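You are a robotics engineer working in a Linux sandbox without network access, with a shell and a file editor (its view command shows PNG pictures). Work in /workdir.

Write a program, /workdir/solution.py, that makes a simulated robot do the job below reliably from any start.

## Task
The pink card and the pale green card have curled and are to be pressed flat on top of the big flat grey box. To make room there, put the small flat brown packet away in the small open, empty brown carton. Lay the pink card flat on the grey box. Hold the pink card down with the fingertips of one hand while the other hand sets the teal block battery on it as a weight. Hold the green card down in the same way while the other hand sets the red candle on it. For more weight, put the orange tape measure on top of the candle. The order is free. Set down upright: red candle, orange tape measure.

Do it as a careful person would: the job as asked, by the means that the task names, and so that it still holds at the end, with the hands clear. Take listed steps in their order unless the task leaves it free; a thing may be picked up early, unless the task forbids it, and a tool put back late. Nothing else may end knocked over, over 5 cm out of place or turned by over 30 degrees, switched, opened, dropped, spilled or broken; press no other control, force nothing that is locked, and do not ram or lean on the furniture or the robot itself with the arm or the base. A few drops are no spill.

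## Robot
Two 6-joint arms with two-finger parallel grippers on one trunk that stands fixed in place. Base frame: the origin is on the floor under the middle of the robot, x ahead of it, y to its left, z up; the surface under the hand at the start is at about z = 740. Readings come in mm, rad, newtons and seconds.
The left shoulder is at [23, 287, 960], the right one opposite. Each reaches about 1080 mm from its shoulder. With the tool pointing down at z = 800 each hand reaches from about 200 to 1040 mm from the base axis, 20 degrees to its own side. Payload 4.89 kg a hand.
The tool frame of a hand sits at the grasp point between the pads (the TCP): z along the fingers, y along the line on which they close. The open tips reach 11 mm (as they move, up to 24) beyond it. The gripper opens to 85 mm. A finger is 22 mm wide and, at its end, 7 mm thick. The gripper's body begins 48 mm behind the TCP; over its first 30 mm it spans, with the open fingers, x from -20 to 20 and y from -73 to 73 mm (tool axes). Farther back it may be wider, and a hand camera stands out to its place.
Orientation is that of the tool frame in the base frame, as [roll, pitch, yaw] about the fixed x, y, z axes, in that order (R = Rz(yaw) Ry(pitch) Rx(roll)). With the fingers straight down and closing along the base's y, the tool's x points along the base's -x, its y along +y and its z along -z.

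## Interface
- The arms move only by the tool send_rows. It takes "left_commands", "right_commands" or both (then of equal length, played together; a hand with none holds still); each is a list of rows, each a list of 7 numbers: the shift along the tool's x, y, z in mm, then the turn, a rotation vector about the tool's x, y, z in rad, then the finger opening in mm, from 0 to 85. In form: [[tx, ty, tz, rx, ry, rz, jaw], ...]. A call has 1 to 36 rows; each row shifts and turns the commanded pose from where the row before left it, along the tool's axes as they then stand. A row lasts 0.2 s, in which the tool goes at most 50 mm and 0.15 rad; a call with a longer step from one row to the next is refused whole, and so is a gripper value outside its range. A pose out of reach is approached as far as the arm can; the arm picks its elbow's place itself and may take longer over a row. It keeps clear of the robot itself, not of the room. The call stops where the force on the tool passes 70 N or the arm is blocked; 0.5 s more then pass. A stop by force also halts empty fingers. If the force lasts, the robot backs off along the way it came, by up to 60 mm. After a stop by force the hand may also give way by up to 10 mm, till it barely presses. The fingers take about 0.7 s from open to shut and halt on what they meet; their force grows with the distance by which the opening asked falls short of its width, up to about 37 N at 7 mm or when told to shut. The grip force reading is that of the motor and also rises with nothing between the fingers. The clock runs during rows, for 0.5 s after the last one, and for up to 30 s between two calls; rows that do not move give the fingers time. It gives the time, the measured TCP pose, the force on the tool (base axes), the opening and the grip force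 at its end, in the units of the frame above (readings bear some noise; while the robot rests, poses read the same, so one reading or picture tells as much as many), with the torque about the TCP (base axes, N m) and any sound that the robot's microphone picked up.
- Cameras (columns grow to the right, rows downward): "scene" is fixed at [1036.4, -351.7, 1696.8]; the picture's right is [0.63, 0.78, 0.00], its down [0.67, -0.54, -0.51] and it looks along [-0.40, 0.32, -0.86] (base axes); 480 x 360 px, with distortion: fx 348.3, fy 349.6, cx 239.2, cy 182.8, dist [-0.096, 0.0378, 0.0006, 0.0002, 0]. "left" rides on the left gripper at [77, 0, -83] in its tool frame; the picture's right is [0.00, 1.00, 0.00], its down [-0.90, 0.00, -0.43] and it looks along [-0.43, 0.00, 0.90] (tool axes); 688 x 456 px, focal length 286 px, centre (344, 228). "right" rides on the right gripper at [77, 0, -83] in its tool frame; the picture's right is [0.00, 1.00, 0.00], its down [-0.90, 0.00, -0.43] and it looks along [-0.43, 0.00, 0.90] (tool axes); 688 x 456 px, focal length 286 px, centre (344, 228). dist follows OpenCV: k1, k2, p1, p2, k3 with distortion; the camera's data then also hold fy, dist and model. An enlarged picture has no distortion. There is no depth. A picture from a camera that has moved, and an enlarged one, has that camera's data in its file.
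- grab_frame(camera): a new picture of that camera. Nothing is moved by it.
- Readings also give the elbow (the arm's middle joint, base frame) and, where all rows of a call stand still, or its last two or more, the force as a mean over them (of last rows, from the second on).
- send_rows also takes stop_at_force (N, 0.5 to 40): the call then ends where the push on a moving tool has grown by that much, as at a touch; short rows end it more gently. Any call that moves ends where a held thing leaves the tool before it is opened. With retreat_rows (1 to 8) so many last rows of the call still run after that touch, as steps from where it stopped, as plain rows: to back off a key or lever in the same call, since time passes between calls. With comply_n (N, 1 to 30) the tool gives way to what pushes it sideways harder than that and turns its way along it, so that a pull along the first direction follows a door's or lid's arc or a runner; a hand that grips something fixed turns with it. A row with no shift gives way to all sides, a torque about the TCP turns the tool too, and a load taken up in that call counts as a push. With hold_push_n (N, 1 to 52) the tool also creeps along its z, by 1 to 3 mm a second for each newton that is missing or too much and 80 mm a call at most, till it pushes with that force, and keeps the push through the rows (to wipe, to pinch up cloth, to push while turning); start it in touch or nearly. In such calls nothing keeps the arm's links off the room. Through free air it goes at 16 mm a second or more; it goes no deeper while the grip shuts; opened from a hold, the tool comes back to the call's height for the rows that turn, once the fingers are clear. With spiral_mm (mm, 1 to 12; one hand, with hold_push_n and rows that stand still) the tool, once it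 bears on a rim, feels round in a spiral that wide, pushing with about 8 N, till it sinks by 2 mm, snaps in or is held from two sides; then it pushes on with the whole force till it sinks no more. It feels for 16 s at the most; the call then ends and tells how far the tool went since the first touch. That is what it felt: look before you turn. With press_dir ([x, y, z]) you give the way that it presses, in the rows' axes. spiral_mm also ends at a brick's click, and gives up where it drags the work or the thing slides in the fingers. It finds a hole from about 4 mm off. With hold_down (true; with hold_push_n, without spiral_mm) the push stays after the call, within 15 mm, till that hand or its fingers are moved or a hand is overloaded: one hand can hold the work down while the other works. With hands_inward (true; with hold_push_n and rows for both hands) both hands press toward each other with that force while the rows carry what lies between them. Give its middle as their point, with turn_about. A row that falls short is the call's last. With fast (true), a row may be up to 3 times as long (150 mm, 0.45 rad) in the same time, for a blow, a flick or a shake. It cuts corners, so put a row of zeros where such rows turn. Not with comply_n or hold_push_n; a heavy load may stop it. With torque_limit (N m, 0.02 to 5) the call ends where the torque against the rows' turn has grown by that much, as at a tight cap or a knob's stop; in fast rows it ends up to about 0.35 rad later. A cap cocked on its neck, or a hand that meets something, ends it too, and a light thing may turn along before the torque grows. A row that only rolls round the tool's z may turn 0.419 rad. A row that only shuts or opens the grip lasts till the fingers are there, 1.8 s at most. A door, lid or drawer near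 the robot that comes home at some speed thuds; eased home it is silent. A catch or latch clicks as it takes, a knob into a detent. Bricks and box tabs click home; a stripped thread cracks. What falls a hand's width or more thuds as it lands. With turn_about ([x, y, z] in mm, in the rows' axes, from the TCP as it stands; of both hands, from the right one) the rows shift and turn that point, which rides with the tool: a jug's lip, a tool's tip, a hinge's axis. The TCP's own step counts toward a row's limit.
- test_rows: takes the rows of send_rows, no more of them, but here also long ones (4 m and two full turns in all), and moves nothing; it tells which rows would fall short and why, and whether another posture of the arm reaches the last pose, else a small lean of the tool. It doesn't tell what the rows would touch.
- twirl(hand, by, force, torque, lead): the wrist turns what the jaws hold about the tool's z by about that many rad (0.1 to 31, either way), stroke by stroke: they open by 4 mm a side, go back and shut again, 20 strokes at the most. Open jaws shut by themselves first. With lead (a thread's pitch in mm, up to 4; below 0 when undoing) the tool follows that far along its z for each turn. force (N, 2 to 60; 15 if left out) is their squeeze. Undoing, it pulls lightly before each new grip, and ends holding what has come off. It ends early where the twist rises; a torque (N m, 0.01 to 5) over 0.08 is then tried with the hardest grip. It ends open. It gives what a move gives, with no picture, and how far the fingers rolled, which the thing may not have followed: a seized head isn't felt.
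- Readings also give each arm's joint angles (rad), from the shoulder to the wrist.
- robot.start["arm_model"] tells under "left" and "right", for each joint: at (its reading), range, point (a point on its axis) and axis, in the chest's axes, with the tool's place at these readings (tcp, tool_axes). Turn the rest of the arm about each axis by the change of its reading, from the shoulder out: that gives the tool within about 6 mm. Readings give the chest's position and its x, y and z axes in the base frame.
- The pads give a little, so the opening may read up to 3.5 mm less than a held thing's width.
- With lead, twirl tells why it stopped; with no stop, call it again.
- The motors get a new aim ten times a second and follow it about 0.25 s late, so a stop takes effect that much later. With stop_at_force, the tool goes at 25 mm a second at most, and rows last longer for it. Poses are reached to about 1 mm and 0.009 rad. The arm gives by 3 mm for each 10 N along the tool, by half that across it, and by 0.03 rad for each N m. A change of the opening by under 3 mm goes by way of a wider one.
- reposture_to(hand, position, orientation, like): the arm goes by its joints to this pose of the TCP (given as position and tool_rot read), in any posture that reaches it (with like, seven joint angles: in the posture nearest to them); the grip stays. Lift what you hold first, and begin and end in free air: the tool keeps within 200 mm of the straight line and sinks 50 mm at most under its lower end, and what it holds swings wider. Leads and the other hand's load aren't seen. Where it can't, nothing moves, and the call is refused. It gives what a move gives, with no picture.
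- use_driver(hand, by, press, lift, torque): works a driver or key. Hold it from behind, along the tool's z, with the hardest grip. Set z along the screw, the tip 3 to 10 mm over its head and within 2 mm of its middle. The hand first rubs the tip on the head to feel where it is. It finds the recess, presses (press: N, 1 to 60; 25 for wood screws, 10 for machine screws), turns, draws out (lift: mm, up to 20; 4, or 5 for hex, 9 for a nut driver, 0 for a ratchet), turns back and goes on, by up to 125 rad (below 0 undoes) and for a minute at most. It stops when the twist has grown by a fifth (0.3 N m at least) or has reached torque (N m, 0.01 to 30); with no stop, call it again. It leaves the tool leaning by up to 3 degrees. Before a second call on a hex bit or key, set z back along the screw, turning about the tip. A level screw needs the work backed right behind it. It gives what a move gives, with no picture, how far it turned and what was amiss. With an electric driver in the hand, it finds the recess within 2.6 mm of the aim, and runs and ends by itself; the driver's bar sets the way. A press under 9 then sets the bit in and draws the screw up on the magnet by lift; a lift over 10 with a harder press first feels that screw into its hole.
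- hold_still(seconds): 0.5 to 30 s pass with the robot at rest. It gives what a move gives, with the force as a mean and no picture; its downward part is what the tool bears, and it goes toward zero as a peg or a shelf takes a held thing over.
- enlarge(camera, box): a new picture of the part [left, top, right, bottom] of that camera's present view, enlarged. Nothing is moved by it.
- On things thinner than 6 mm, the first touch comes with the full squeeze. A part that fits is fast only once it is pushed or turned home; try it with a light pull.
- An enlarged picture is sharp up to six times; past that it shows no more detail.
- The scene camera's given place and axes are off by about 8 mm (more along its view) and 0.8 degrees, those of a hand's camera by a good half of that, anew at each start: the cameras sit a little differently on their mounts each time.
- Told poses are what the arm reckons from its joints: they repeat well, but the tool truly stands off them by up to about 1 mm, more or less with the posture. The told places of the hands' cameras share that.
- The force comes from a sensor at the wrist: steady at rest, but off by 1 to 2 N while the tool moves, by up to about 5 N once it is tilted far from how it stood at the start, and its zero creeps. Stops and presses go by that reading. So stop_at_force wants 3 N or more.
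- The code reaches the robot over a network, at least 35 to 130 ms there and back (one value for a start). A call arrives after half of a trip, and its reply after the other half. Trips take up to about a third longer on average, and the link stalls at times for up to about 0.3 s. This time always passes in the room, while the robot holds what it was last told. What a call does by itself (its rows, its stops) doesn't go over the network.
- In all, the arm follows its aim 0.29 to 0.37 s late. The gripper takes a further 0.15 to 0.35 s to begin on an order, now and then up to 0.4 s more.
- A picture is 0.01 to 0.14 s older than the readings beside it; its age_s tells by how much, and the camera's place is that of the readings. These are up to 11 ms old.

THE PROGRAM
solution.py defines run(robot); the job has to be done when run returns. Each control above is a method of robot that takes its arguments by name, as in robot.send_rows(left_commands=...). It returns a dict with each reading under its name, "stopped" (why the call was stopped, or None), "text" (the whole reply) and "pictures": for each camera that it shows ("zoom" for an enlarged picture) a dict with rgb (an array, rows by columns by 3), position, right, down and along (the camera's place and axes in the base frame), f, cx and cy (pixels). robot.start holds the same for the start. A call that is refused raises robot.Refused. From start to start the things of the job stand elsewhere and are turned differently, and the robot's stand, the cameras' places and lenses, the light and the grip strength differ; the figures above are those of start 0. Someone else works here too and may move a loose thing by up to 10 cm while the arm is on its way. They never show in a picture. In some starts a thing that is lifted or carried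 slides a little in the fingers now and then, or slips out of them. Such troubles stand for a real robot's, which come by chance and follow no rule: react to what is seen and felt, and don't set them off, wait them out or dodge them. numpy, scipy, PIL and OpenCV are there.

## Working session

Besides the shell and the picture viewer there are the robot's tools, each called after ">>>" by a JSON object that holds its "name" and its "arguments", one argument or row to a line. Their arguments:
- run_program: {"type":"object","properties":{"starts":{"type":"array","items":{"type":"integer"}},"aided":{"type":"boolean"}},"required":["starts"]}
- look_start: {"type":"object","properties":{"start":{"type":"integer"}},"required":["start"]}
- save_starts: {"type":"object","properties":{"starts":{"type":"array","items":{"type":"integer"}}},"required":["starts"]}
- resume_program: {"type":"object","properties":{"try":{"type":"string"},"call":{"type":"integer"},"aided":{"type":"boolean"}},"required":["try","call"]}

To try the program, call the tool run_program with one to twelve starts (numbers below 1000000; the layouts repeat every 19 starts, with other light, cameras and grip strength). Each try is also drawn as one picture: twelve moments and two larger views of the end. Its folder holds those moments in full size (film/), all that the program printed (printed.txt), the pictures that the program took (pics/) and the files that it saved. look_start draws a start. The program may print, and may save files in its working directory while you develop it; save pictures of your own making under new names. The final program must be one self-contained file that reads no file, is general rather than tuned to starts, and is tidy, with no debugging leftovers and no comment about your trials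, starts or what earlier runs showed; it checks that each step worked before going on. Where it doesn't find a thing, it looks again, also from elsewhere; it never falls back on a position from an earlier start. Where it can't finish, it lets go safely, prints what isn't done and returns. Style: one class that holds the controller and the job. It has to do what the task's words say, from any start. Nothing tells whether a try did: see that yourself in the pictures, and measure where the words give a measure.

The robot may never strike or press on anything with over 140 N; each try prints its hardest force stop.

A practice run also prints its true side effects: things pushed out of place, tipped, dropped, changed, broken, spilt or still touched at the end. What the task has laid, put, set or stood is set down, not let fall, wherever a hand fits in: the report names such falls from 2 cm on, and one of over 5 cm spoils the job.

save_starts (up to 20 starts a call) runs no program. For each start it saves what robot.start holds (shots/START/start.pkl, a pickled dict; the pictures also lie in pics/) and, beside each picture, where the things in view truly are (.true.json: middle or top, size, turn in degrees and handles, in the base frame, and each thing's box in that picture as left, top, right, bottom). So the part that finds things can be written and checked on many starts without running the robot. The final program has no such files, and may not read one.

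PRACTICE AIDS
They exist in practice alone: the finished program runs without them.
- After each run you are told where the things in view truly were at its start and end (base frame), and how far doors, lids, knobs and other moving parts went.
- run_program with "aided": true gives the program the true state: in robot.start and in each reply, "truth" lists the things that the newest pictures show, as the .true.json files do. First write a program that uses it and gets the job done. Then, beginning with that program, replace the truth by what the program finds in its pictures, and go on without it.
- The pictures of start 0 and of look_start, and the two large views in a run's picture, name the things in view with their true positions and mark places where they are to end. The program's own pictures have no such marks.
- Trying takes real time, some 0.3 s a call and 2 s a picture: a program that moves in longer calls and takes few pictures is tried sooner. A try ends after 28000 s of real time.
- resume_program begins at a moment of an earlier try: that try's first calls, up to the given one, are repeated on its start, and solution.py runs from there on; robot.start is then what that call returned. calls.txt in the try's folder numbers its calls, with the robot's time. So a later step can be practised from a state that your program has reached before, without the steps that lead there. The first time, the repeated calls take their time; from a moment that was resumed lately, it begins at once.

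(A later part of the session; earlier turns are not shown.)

View /workdir/dev/scenes0.png

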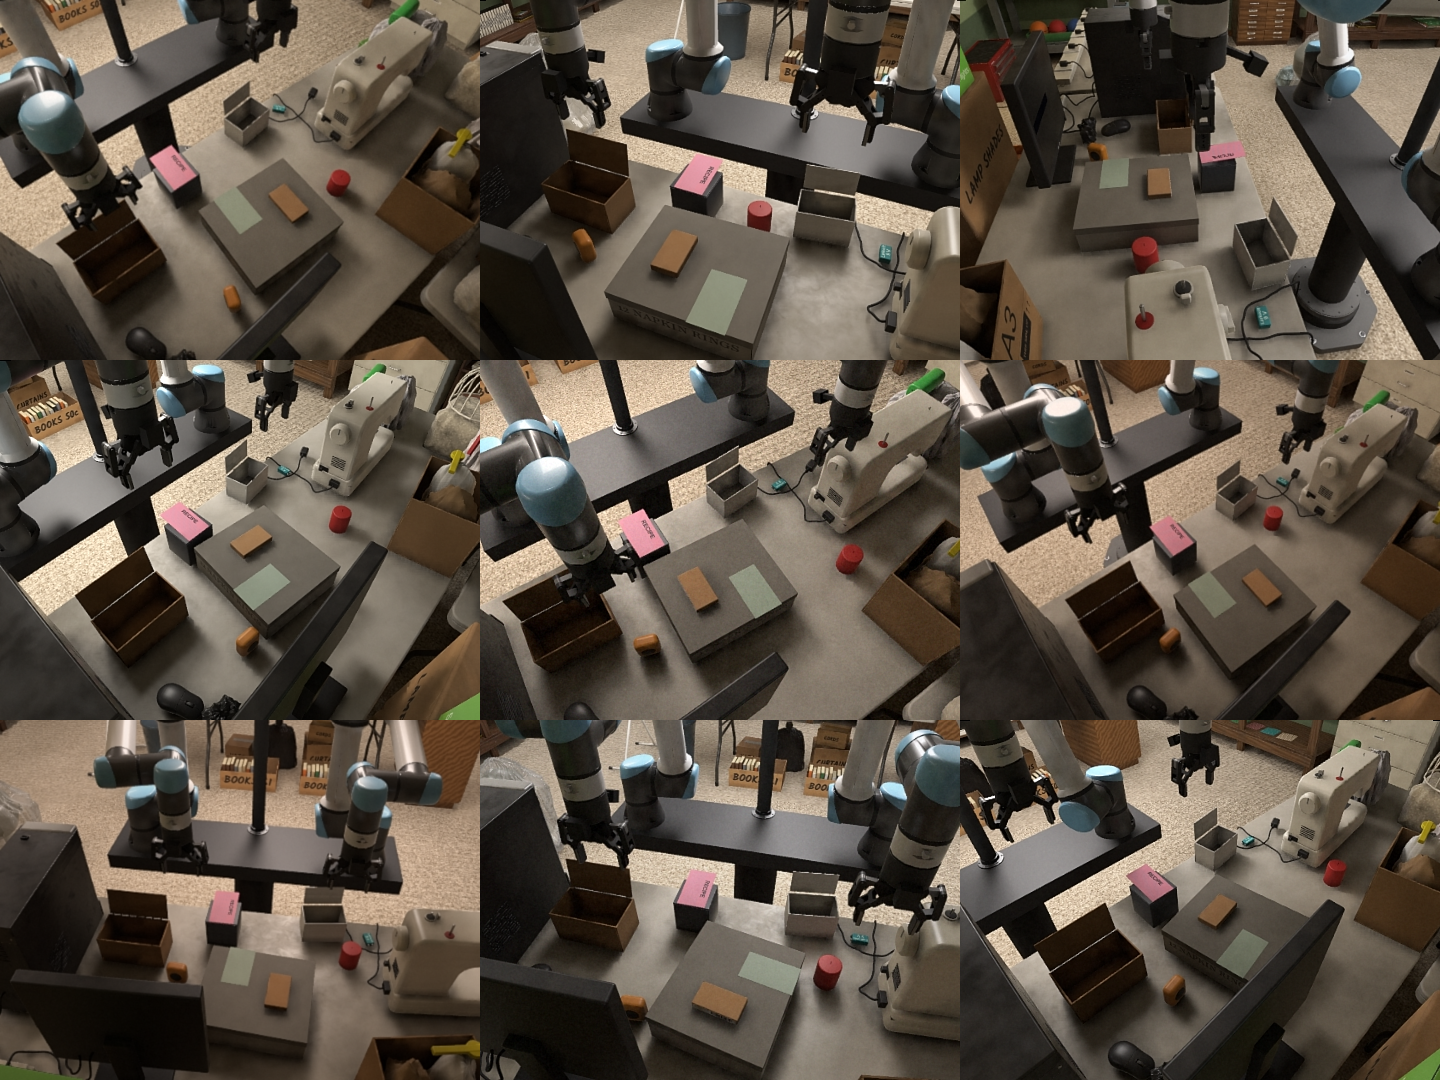

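View /workdir/dev/scenes1.png

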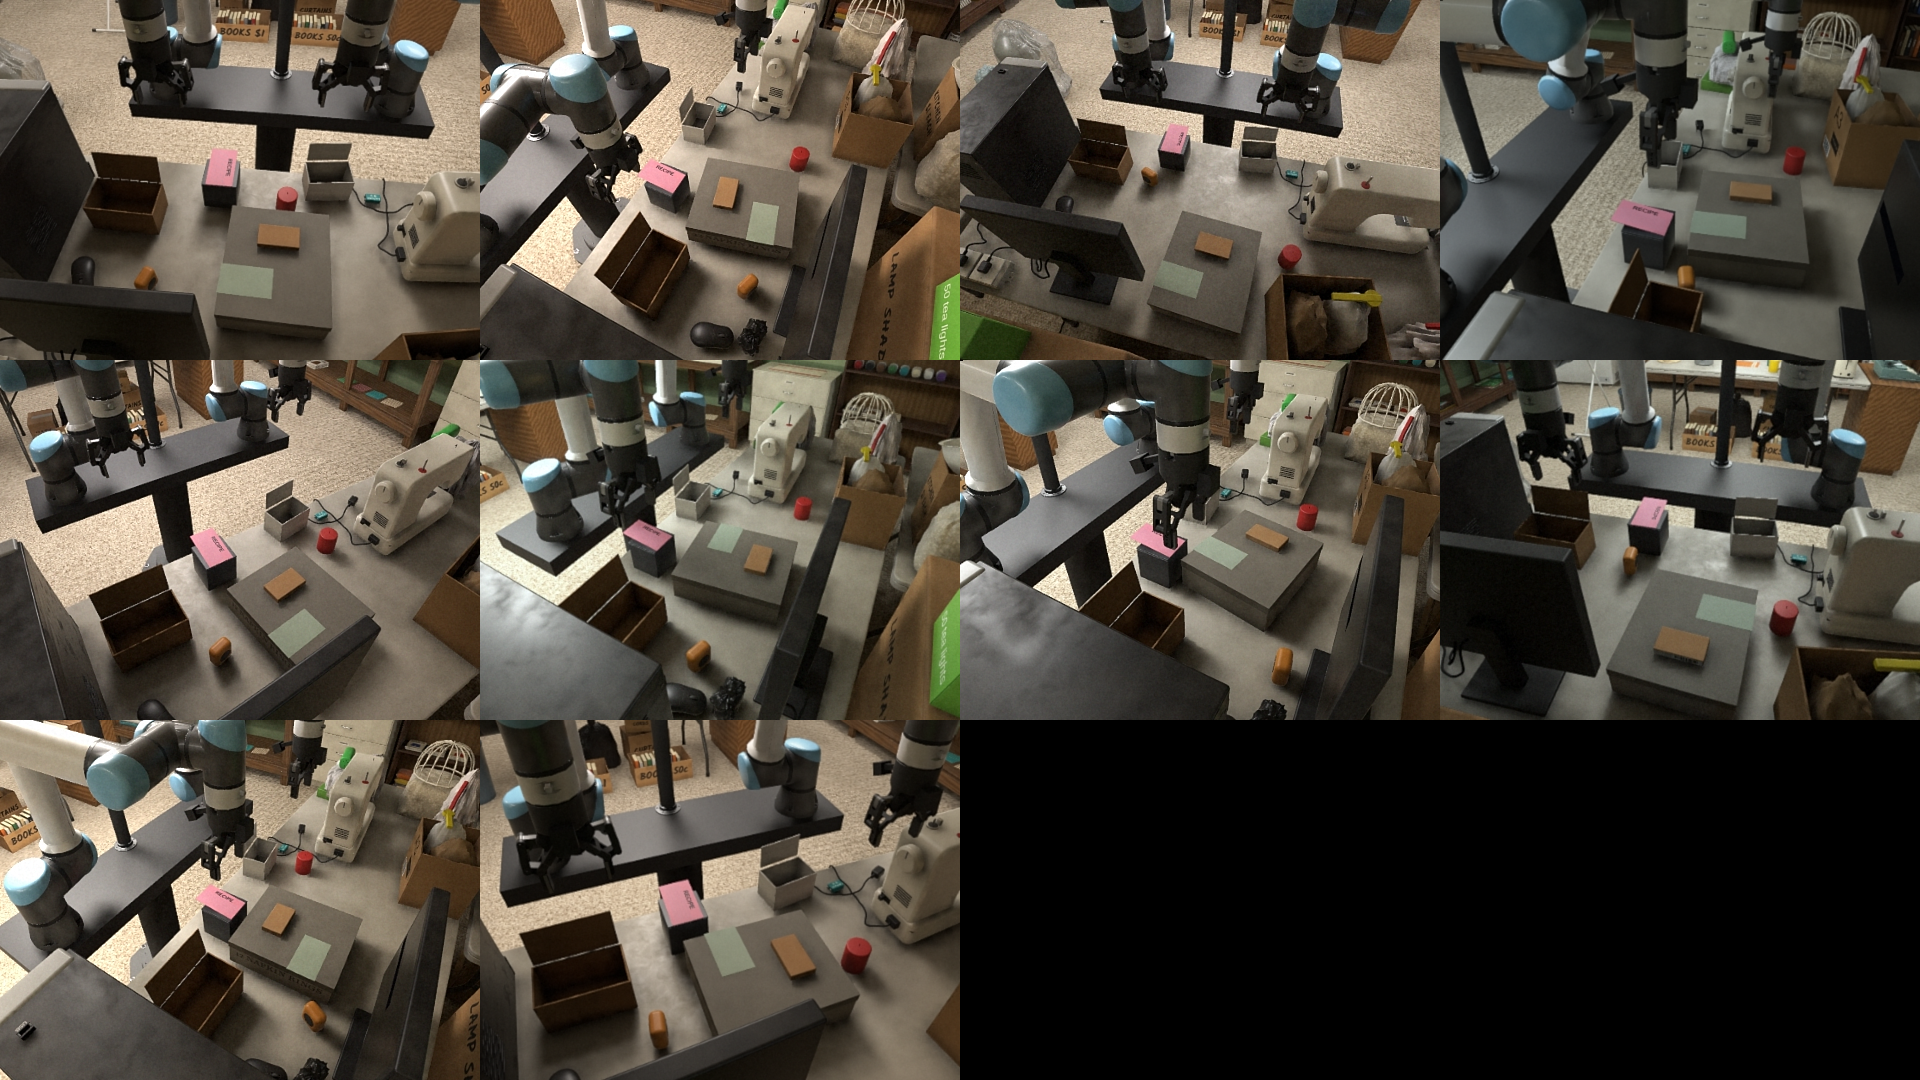

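```bash
cd /workdir; python3 -c "
from PIL import Image
for k,r in enumerate([range(0,4),range(4,8),range(8,12),range(12,16)]):
    W=Image.new('RGB',(688*2,456*4))
    for i,s in enumerate(r):
        W.paste(Image.open(f'shots/{s}/pics/000_right.png'),(0,456*i))
        W.paste(Image.open(f'shots/{s}/pics/000_left.png'),(688,456*i))
    W.save(f'dev/hands{k}.png')
"
```

```text
(no output)
```

View /workdir/dev/hands0.png

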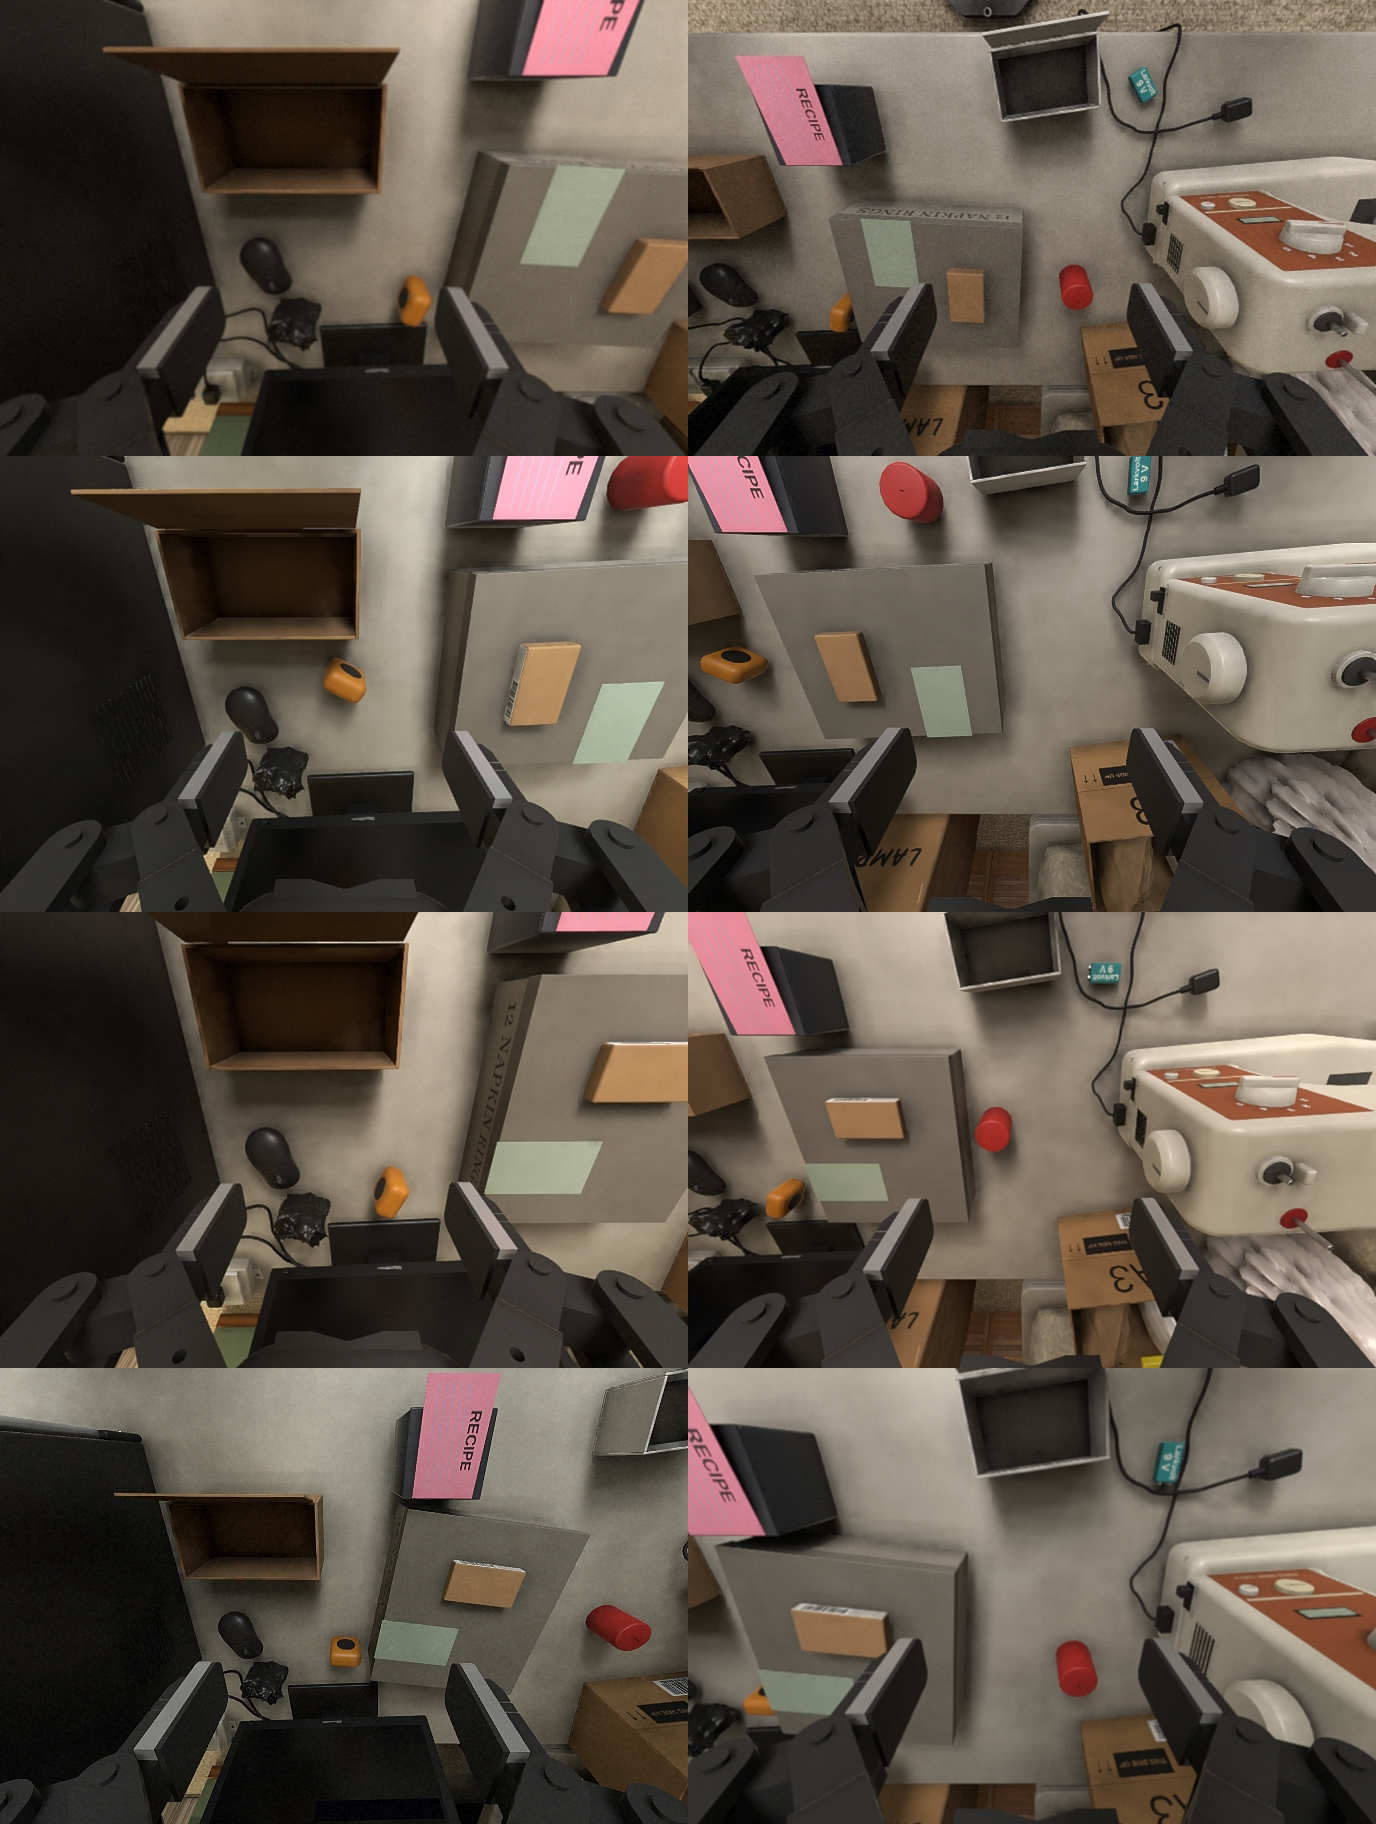

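View /workdir/dev/hands2.png

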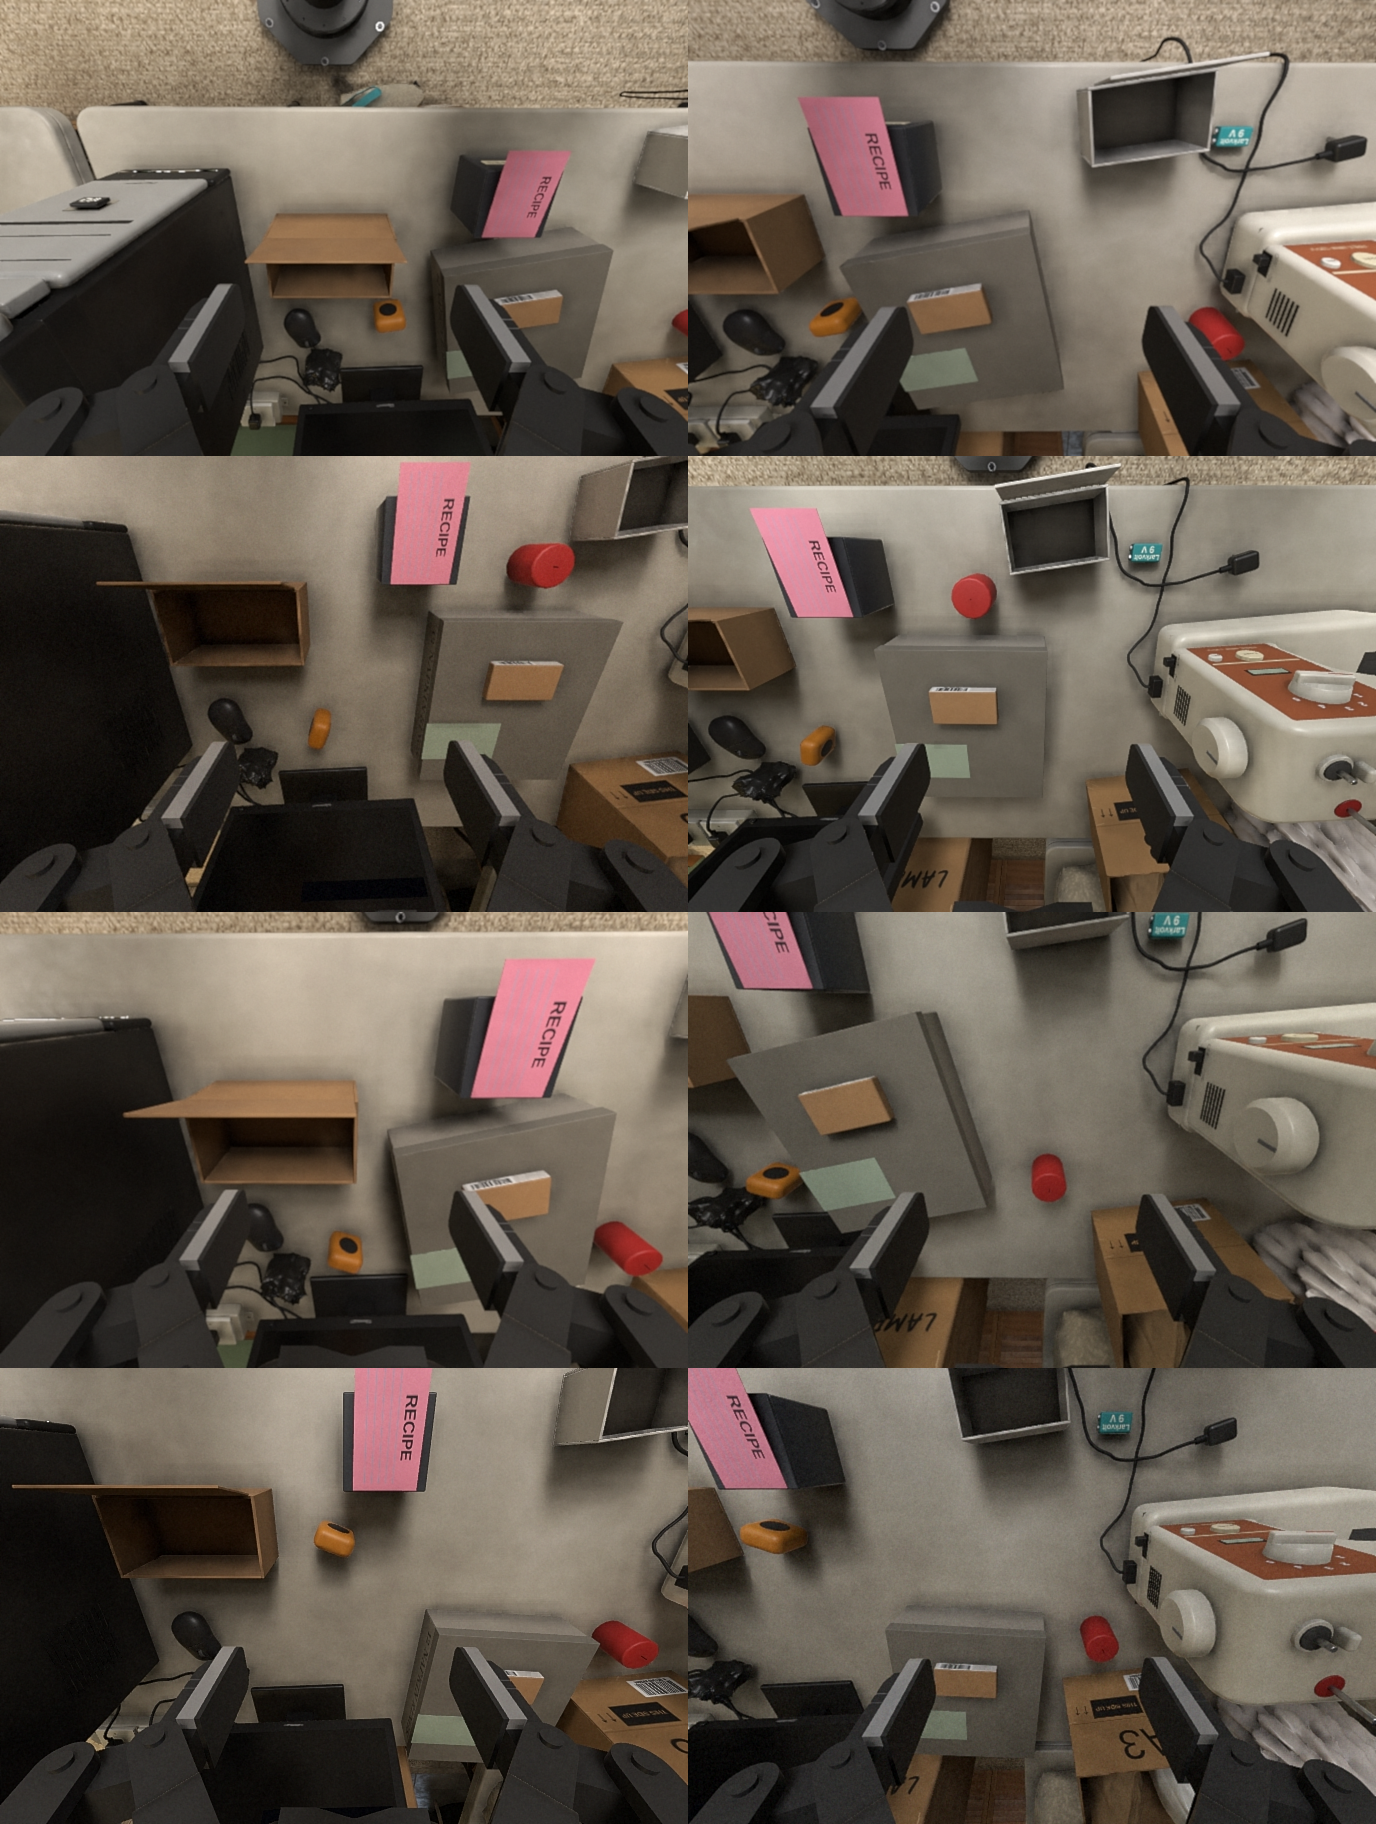

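```bash
cd /workdir; cat > solution.py <<'E'
import numpy as np, time, pickle
from scipy.spatial.transform import Rotation as Rot

def pose(r,h):
    return np.array(r[h+'_position'],float), Rot.from_euler('xyz',r[h+'_tool_rot']).as_matrix()
def rows(p,R,p1,R1,jaw,n):
    w=Rot.from_matrix(R.T@R1).as_rotvec()/n
    out=[]
    for i in range(n):
        Ri=R@Rot.from_rotvec(w*i).as_matrix()
        out.append(list(Ri.T@((p1-p)/n))+list(w)+[jaw])
    return out
DOWN=np.diag([-1.,1,-1])
def run(robot):
    st={'r':robot.start}
    def go(jaw=85,**goals):
        n=1
        for h,(p1,R1) in goals.items():
            p,R=pose(st['r'],h)
            n=max(n,int(np.linalg.norm(np.array(p1)-p)/45)+1,int(Rot.from_matrix(R.T@R1).magnitude()/0.14)+1)
        t=time.time()
        r=robot.send_rows(**{h+'_commands':rows(*pose(st['r'],h),np.array(g[0],float),g[1],jaw,n) for h,g in goals.items()})
        st['r']=r
        print('n',n,'real',round(time.time()-t,2),list(r.get('pictures',{}).keys()))
        print(r['text'])
        return r
    def pic(c):
        t=time.time(); r=robot.grab_frame(camera=c); print('pic',c,round(time.time()-t,2),r.keys(),r['text'][:200])
    pl,_=pose(st['r'],'left'); pr,_=pose(st['r'],'right')
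    go(left=([pl[0],pl[1],1250],DOWN),right=([pr[0],pr[1],1250],DOWN))
    for (x,y) in [(400,420),(480,420),(480,340),(560,340),(560,260),(640,260)]:
        go(left=([x,y,1250],DOWN),right=([x,-y,1250],DOWN))
        pic('left');pic('right')
    # look at the other hand
    Rl=Rot.from_euler('x',-np.pi/2).as_matrix()@Rot.from_euler('z',np.pi/2).as_matrix()@DOWN
    go(left=([500,150,1300],Rl),right=([500,-150,1200],DOWN),jaw=0)
    pic('left');pic('scene')
    go(right=([500,-150,1200],Rot.from_euler('z',np.pi/2).as_matrix()@DOWN),jaw=0)
    pic('left')
    go(right=([500,-150,1200],Rot.from_euler('z',np.pi/2).as_matrix()@DOWN),jaw=65)
    print(robot.test_rows(right_commands=[[0,0,-600,0,0,0,65]]))
    pic('left')
    r=robot.enlarge(camera='left',box=[250,100,450,300]); print({k:v for k,v in r['pictures']['zoom'].items() if k!='rgb'},r['pictures']['zoom']['rgb'].shape)
    r=robot.enlarge(camera='scene',box=[100,100,340,280]); print({k:v for k,v in r['pictures']['zoom'].items() if k!='rgb'},r['pictures']['zoom']['rgb'].shape)
E
```

```text
(no output)
```

>>> {"name": "run_program", "arguments": {
  "starts": [0]
}}

```text
start 0: the program ran to its end; ended at 19 s after 29 calls; force stops 0; side effects: none; picture: runs/002_start0/film.png
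truly, at the start (base frame, mm): flat packet middle [777.0, 34.0, 839.0], turned 177.0 degrees; small brown carton inside top [610.0, -410.0, 744.0], turned 0.0 degrees; index card middle [485.0, -150.0, 852.0], turned 0.0 degrees; box of napkin rings middle [774.0, -26.0, 785.0], turned -93.0 degrees; teal nine volt battery middle [450.0, 314.0, 748.0], turned 35.0 degrees; green index card middle [701.0, -84.0, 830.0], turned 177.0 degrees; red pillar candle middle [806.0, 231.0, 775.0], turned -124.0 degrees; orange tape measure middle [869.0, -239.0, 774.0], turned 72.0 degrees; small brown carton left flap middle [546.0, -410.0, 885.0], turned to 100.1 degrees (shut 0.0, open 150.0); sewing machine hand wheel middle [665.0, 341.0, 980.0], turned to -0.0 degrees (shut 0.0, open 360.0); small brown carton middle [610.0, -410.0, 790.0], turned 0.0 degrees; sewing machine winder spindle middle [640.0, 404.0, 1046.0], turned to -0.0 degrees (shut 0.0, open 360.0); sewing machine bobbin winder middle [640.0, 412.0, 1043.0], slid to 0.0 (shut 0.0, open 12.0); small white box front flap middle [400.0, 159.0, 864.0], turned to 92.0 degrees (shut 0.0, open 150.0); sewing machine stitch dial middle [587.0, 423.0, 980.0], turned to 0.0 degrees (shut 0.0, open 144.0); recipe tin lid middle [495.0, -150.0, 843.0], turned to -0.0 degrees (shut 0.0, open 100.0)
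truly, at the end (base frame, mm): flat packet middle [777.0, 34.0, 839.0], turned 177.0 degrees; small brown carton inside top [610.0, -410.0, 744.0], turned 0.0 degrees; index card middle [485.0, -150.0, 852.0], turned 0.0 degrees; box of napkin rings middle [774.0, -26.0, 785.0], turned -93.0 degrees; teal nine volt battery middle [450.0, 314.0, 748.0], turned 35.0 degrees; green index card middle [701.0, -84.0, 830.0], turned 177.0 degrees; red pillar candle middle [806.0, 231.0, 775.0], turned -124.0 degrees; orange tape measure middle [869.0, -239.0, 774.0], turned 72.0 degrees; recipe tin lid middle [495.0, -150.0, 843.0], turned to -0.0 degrees (shut 0.0, open 100.0); sewing machine winder spindle middle [640.0, 404.0, 1046.0], turned to -0.0 degrees (shut 0.0, open 360.0); sewing machine bobbin winder middle [640.0, 412.0, 1043.0], slid to 0.0 (shut 0.0, open 12.0); sewing machine hand wheel middle [665.0, 341.0, 980.0], turned to -0.0 degrees (shut 0.0, open 360.0); small brown carton left flap middle [546.0, -410.0, 885.0], turned to 100.1 degrees (shut 0.0, open 150.0); recipe tin middle [500.0, -150.0, 790.0], turned -90.0 degrees; sewing machine stitch dial middle [587.0, 423.0, 980.0], turned to 0.0 degrees (shut 0.0, open 144.0); small white box front flap middle [400.0, 159.0, 864.0], turned to 92.0 degrees (shut 0.0, open 150.0)
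truly, parts that move: small brown carton left flap turns from 0 (shut) to 150 (open) degrees: 100.1 at the start, 100.1 to 100.1 on the way, 100.1 at the end; sewing machine hand wheel turns from 0 (shut) to 360 (open) degrees: -0 at the start, -0 to -0 on the way, -0 at the end; sewing machine winder spindle turns from 0 (shut) to 360 (open) degrees: -0 at the start, -0 to -0 on the way, -0 at the end; sewing machine bobbin winder slides from 0 (shut) to 12 (open) mm: 0 at the start, 0 to 0 on the way, 0 at the end; small white box front flap turns from 0 (shut) to 150 (open) degrees: 92 at the start, 92 to 92 on the way, 92 at the end; sewing machine stitch dial turns from 0 (shut) to 144 (open) degrees: 0 at the start, 0 to 0 on the way, 0 at the end; recipe tin lid turns from 0 (shut) to 100 (open) degrees: -0 at the start, -0 to -0 on the way, -0 at the end; sewing machine reverse button slides from 0 (shut) to 3 (open) mm: -0 at the start, -0 to -0 on the way, -0 at the end
t_tool_rot: [1.281, -1.569, 0.284]
left_force: [1.6, -1.1, 0.5]
left_moment: [-0.05, -0.17, -0.19]
left_finger_gap: 0.0
left_finger_force: 21.7
left_joint angles: [-0.248, 0.07, 0.0, 1.459, -0.042, 0.253, 0.0]
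left_elbow: [91.0, 420.9, 1384.1]
right_position: [499.8, -149.7, 1200.3]
right_tool_rot: [3.138, 0.0, -1.571]
right_force: [0.2, 0.3, -0.4]
right_moment: [-0.03, 0.03, 0.01]
right_finger_gap: 0.0
right_finger_force: 29.7
right_joint angles: [0.288, 0.028, 0.0, 1.395, 1.419, 1.569, -1.285]
right_elbow: [68.8, -409.8, 1384.9]
right joints allow a turn about the tool's z of: [4.189, -1.745]
chest position: [0.0, 0.1, 959.9]
chest axes: [[1.0, 0.0, 0.0], [0.0, 1.0, 0.0], [0.0, 0.0, 1.0]]
pic left 1.59 dict_keys(['stopped', 'text', 'taken', 'pictures']) taken
n 1 real 5.66 []
time: 18.5
left_position: [500.0, 151.1, 1300.1]
left_tool_rot: [1.288, -1.569, 0.278]
left_force: [2.1, -1.3, 1.8]
left_moment: [0.13, -0.18, -0.27]
left_finger_gap: 0.0
left_finger_force: 21.8
left_joint angles: [-0.248, 0.07, 0.0, 1.459, -0.044, 0.253, 0.0]
left_elbow: [91.0, 420.9, 1384.1]
right_position: [499.9, -150.4, 1199.9]
right_tool_rot: [-3.135, 0.001, -1.571]
right_force: [0.0, 0.2, 0.0]
right_moment: [-0.01, -0.01, 0.0]
right_finger_gap: 65.7
right_finger_force: 0.1
right_joint angles: [0.288, 0.021, 0.0, 1.407, 1.435, 1.571, -1.285]
right_elbow: [66.0, -411.0, 1385.0]
right joints allow a turn about the tool's z of: [4.189, -1.745]
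chest position: [0.0, 0.1, 959.9]
chest axes: [[1.0, 0.0, 0.0], [0.0, 1.0, 0.0], [0.0, 0.0, 1.0]]
{'stopped': None, 'text': 'right hand would fall short: row 1 (row 1: joint 3 at its end (1 is at the shoulder); short by 366.0 mm and 0.0 rad; no clear posture reaches the last pose from here)', 'right hand would fall short': 'row 1 (row 1: joint 3 at its end (1 is at the shoulder); short by 366.0 mm and 0.0 rad; no clear posture reaches the last pose from here)', 'pictures': {}}
pic left 1.87 dict_keys(['stopped', 'text', 'taken', 'pictures']) taken
{'position': array([ 500.3,  234.7, 1376.9]), 'right': array([-1.    ,  0.0059,  0.0023]), 'down': array([ 5.000e-04,  4.302e-01, -9.027e-01]), 'along': array([-0.0063, -0.9026, -0.4302]), 'f': 650.8, 'cx': 330.3, 'cy': 291.8, 'age_s': 0.089} (456, 688, 3)
{'position': array([1036.4, -351.7, 1696.8]), 'right': array([0.6304, 0.7763, 0.    ]), 'down': array([ 0.6664, -0.5412, -0.5128]), 'along': array([-0.3981,  0.3233, -0.8585]), 'f': 681.6, 'cx': 279.0, 'cy': 164.8, 'age_s': 0.093} (358, 480, 3)
```

```bash
cd /workdir; ls runs/002_start0 runs/002_start0/*/; grep -E "^n |^pic" runs/002_start0/printed.txt; head -22 runs/002_start0/printed.txt; cat runs/002_start0/calls.txt | head
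```

```text
runs/002_start0:
calls.txt
film
film.png
pics
printed.txt
solution.py

runs/002_start0/film/:
00_0s.png
01_0s.png
02_5s.png
03_5s.png
04_5s.png
05_14s.png
06_14s.png
07_14s.png
08_14s.png
09_14s.png
10_19s.png
11_19s.png

runs/002_start0/pics/:
000_left.json
000_left.png
000_right.json
000_right.png
000_scene.json
000_scene.png
003_left.json
003_left.png
004_right.json
004_right.png
007_left.json
007_left.png
008_right.json
008_right.png
010_left.json
010_left.png
011_right.json
011_right.png
013_left.json
013_left.png
014_right.json
014_right.png
016_left.json
016_left.png
017_right.json
017_right.png
019_left.json
019_left.png
020_right.json
020_right.png
023_left.json
023_left.png
024_scene.json
024_scene.png
026_left.json
026_left.png
029_left.json
029_left.png
030_zoom.json
030_zoom.png
031_zoom.json
031_zoom.png
n 5 real 6.62 []
n 7 real 8.14 []
pic left 1.72 dict_keys(['stopped', 'text', 'taken', 'pictures']) taken
pic right 2.2 dict_keys(['stopped', 'text', 'taken', 'pictures']) taken
n 2 real 4.05 []
pic left 2.62 dict_keys(['stopped', 'text', 'taken', 'pictures']) taken
pic right 1.43 dict_keys(['stopped', 'text', 'taken', 'pictures']) taken
n 2 real 4.25 []
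pic left 1.43 dict_keys(['stopped', 'text', 'taken', 'pictures']) taken
pic right 1.54 dict_keys(['stopped', 'text', 'taken', 'pictures']) taken
n 2 real 4.04 []
pic left 1.55 dict_keys(['stopped', 'text', 'taken', 'pictures']) taken
pic right 1.37 dict_keys(['stopped', 'text', 'taken', 'pictures']) taken
n 2 real 4.08 []
pic left 1.38 dict_keys(['stopped', 'text', 'taken', 'pictures']) taken
pic right 1.44 dict_keys(['stopped', 'text', 'taken', 'pictures']) taken
n 2 real 3.98 []
pic left 1.56 dict_keys(['stopped', 'text', 'taken', 'pictures']) taken
pic right 1.5 dict_keys(['stopped', 'text', 'taken', 'pictures']) taken
n 15 real 15.36 []
pic left 3.47 dict_keys(['stopped', 'text', 'taken', 'pictures']) taken
pic scene 1.2 dict_keys(['stopped', 'text', 'taken', 'pictures']) taken
n 12 real 13.77 []
pic left 1.59 dict_keys(['stopped', 'text', 'taken', 'pictures']) taken
n 1 real 5.66 []
pic left 1.87 dict_keys(['stopped', 'text', 'taken', 'pictures']) taken
n 5 real 6.62 []
time: 1.7
left_position: [541.2, 145.8, 1249.9]
left_tool_rot: [3.142, 0.002, -3.142]
left_force: [0.0, -0.8, -0.3]
left_moment: [0.1, 0.0, 0.02]
left_finger_gap: 85.1
left_finger_force: 0.1
left_joint angles: [0.274, 0.143, 0.0, 1.14, 1.285, 1.571, 0.272]
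left_elbow: [117.0, 397.0, 1380.9]
right_position: [637.8, -355.6, 1249.6]
right_tool_rot: [3.14, 0.002, -3.141]
right_force: [0.3, 0.2, -0.6]
right_moment: [-0.02, 0.04, 0.01]
right_finger_gap: 85.1
right_finger_force: 0.1
right_joint angles: [-0.122, 0.215, 0.0, 1.056, 1.272, 1.569, -0.122]
right_elbow: [151.0, -423.9, 1375.1]
left joints allow a turn about the tool's z of: [3.316, -2.793]
right joints allow a turn about the tool's z of: [3.142, -2.793]
chest position: [0.1, 0.1, 959.9]
chest axes: [[1.0, 0.0, -0.0001], [0.0, 1.0, 0.0], [0.0001, 0.0, 1.0]]
1 1.7 s send_rows
2 3.8 s send_rows
3 3.9 s grab_frame
4 3.9 s grab_frame
5 5.0 s send_rows
6 5.1 s grab_frame
7 5.1 s grab_frame
8 6.2 s send_rows
9 6.3 s grab_frame
10 6.3 s grab_frame
```

View /workdir/runs/002_start0/film.png

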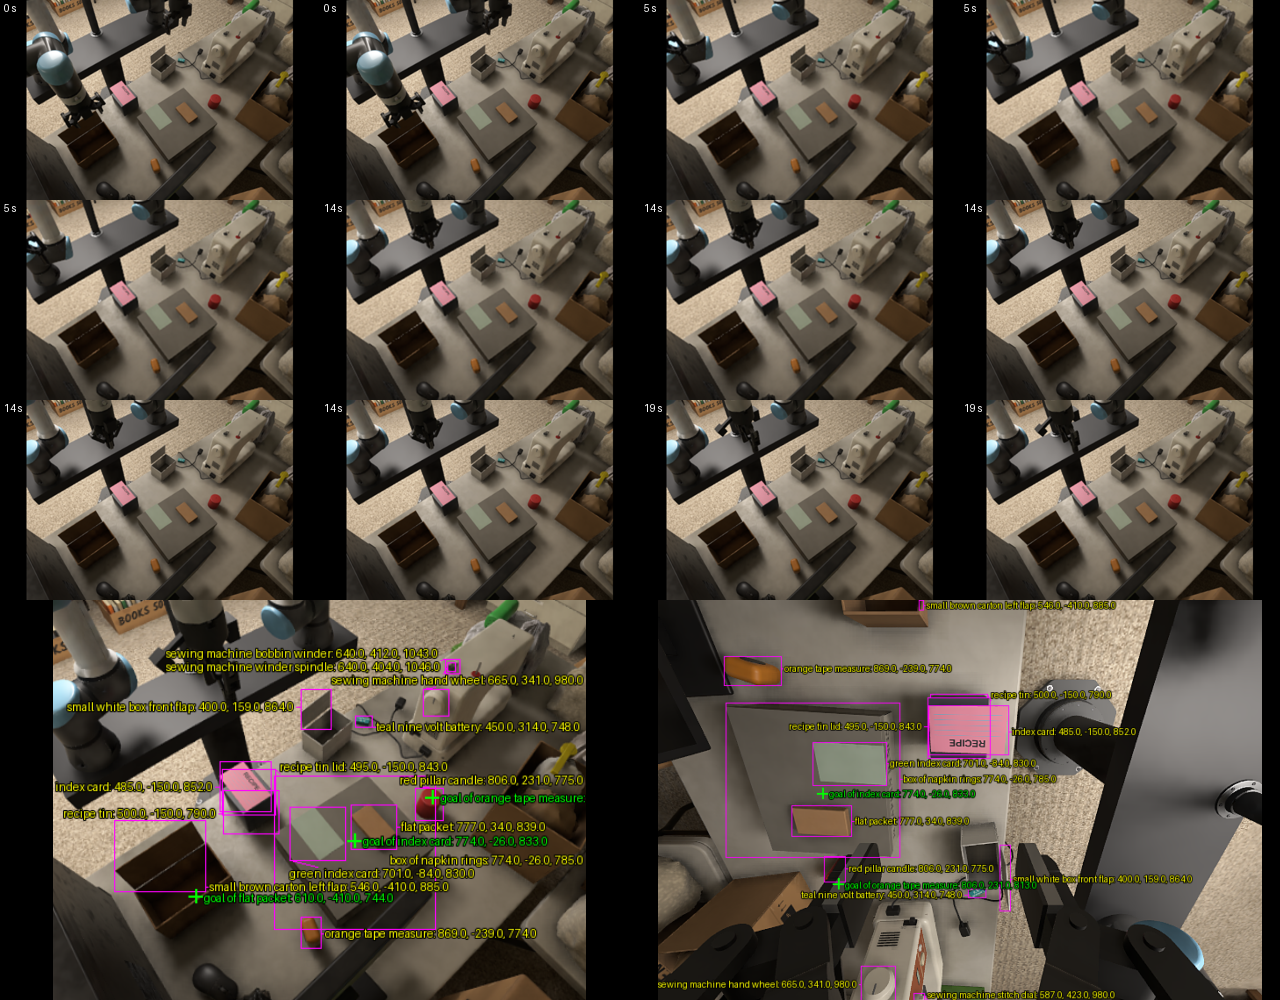

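```bash
cd /workdir/runs/002_start0/pics; python3 -c "
from PIL import Image
W=Image.new('RGB',(688*2,456*2))
for i,n in enumerate(['023_left','026_left','029_left','030_zoom']):
    W.paste(Image.open(n+'.png'),(688*(i%2),456*(i//2)))
W.save('/workdir/dev/a.png')
W=Image.new('RGB',(688*2,456*3))
for i,n in enumerate(['004_right','003_left','011_right','010_left','020_right','019_left']):
    W.paste(Image.open(n+'.png'),(688*(i%2),456*(i//2)))
W.save('/workdir/dev/b.png')
"; cat 023_left.json 026_left.json 029_left.json
```

```text
{"position": [500.1, 235.0, 1376.4], "right": [-1.0, 0.0028, 0.0026], "down": [-0.0011, 0.4303, -0.9027], "along": [-0.0036, -0.9027, -0.4303], "f": 285.5, "cx": 344.0, "cy": 228.0, "age_s": 0.087}{"position": [500.3, 234.7, 1376.9], "right": [-1.0, 0.0059, 0.0023], "down": [0.0005, 0.4302, -0.9027], "along": [-0.0063, -0.9026, -0.4302], "f": 285.5, "cx": 344.0, "cy": 228.0, "age_s": 0.074}{"position": [500.3, 234.7, 1376.9], "right": [-1.0, 0.0059, 0.0023], "down": [0.0005, 0.4302, -0.9027], "along": [-0.0063, -0.9026, -0.4302], "f": 285.5, "cx": 344.0, "cy": 228.0, "age_s": 0.072}
```

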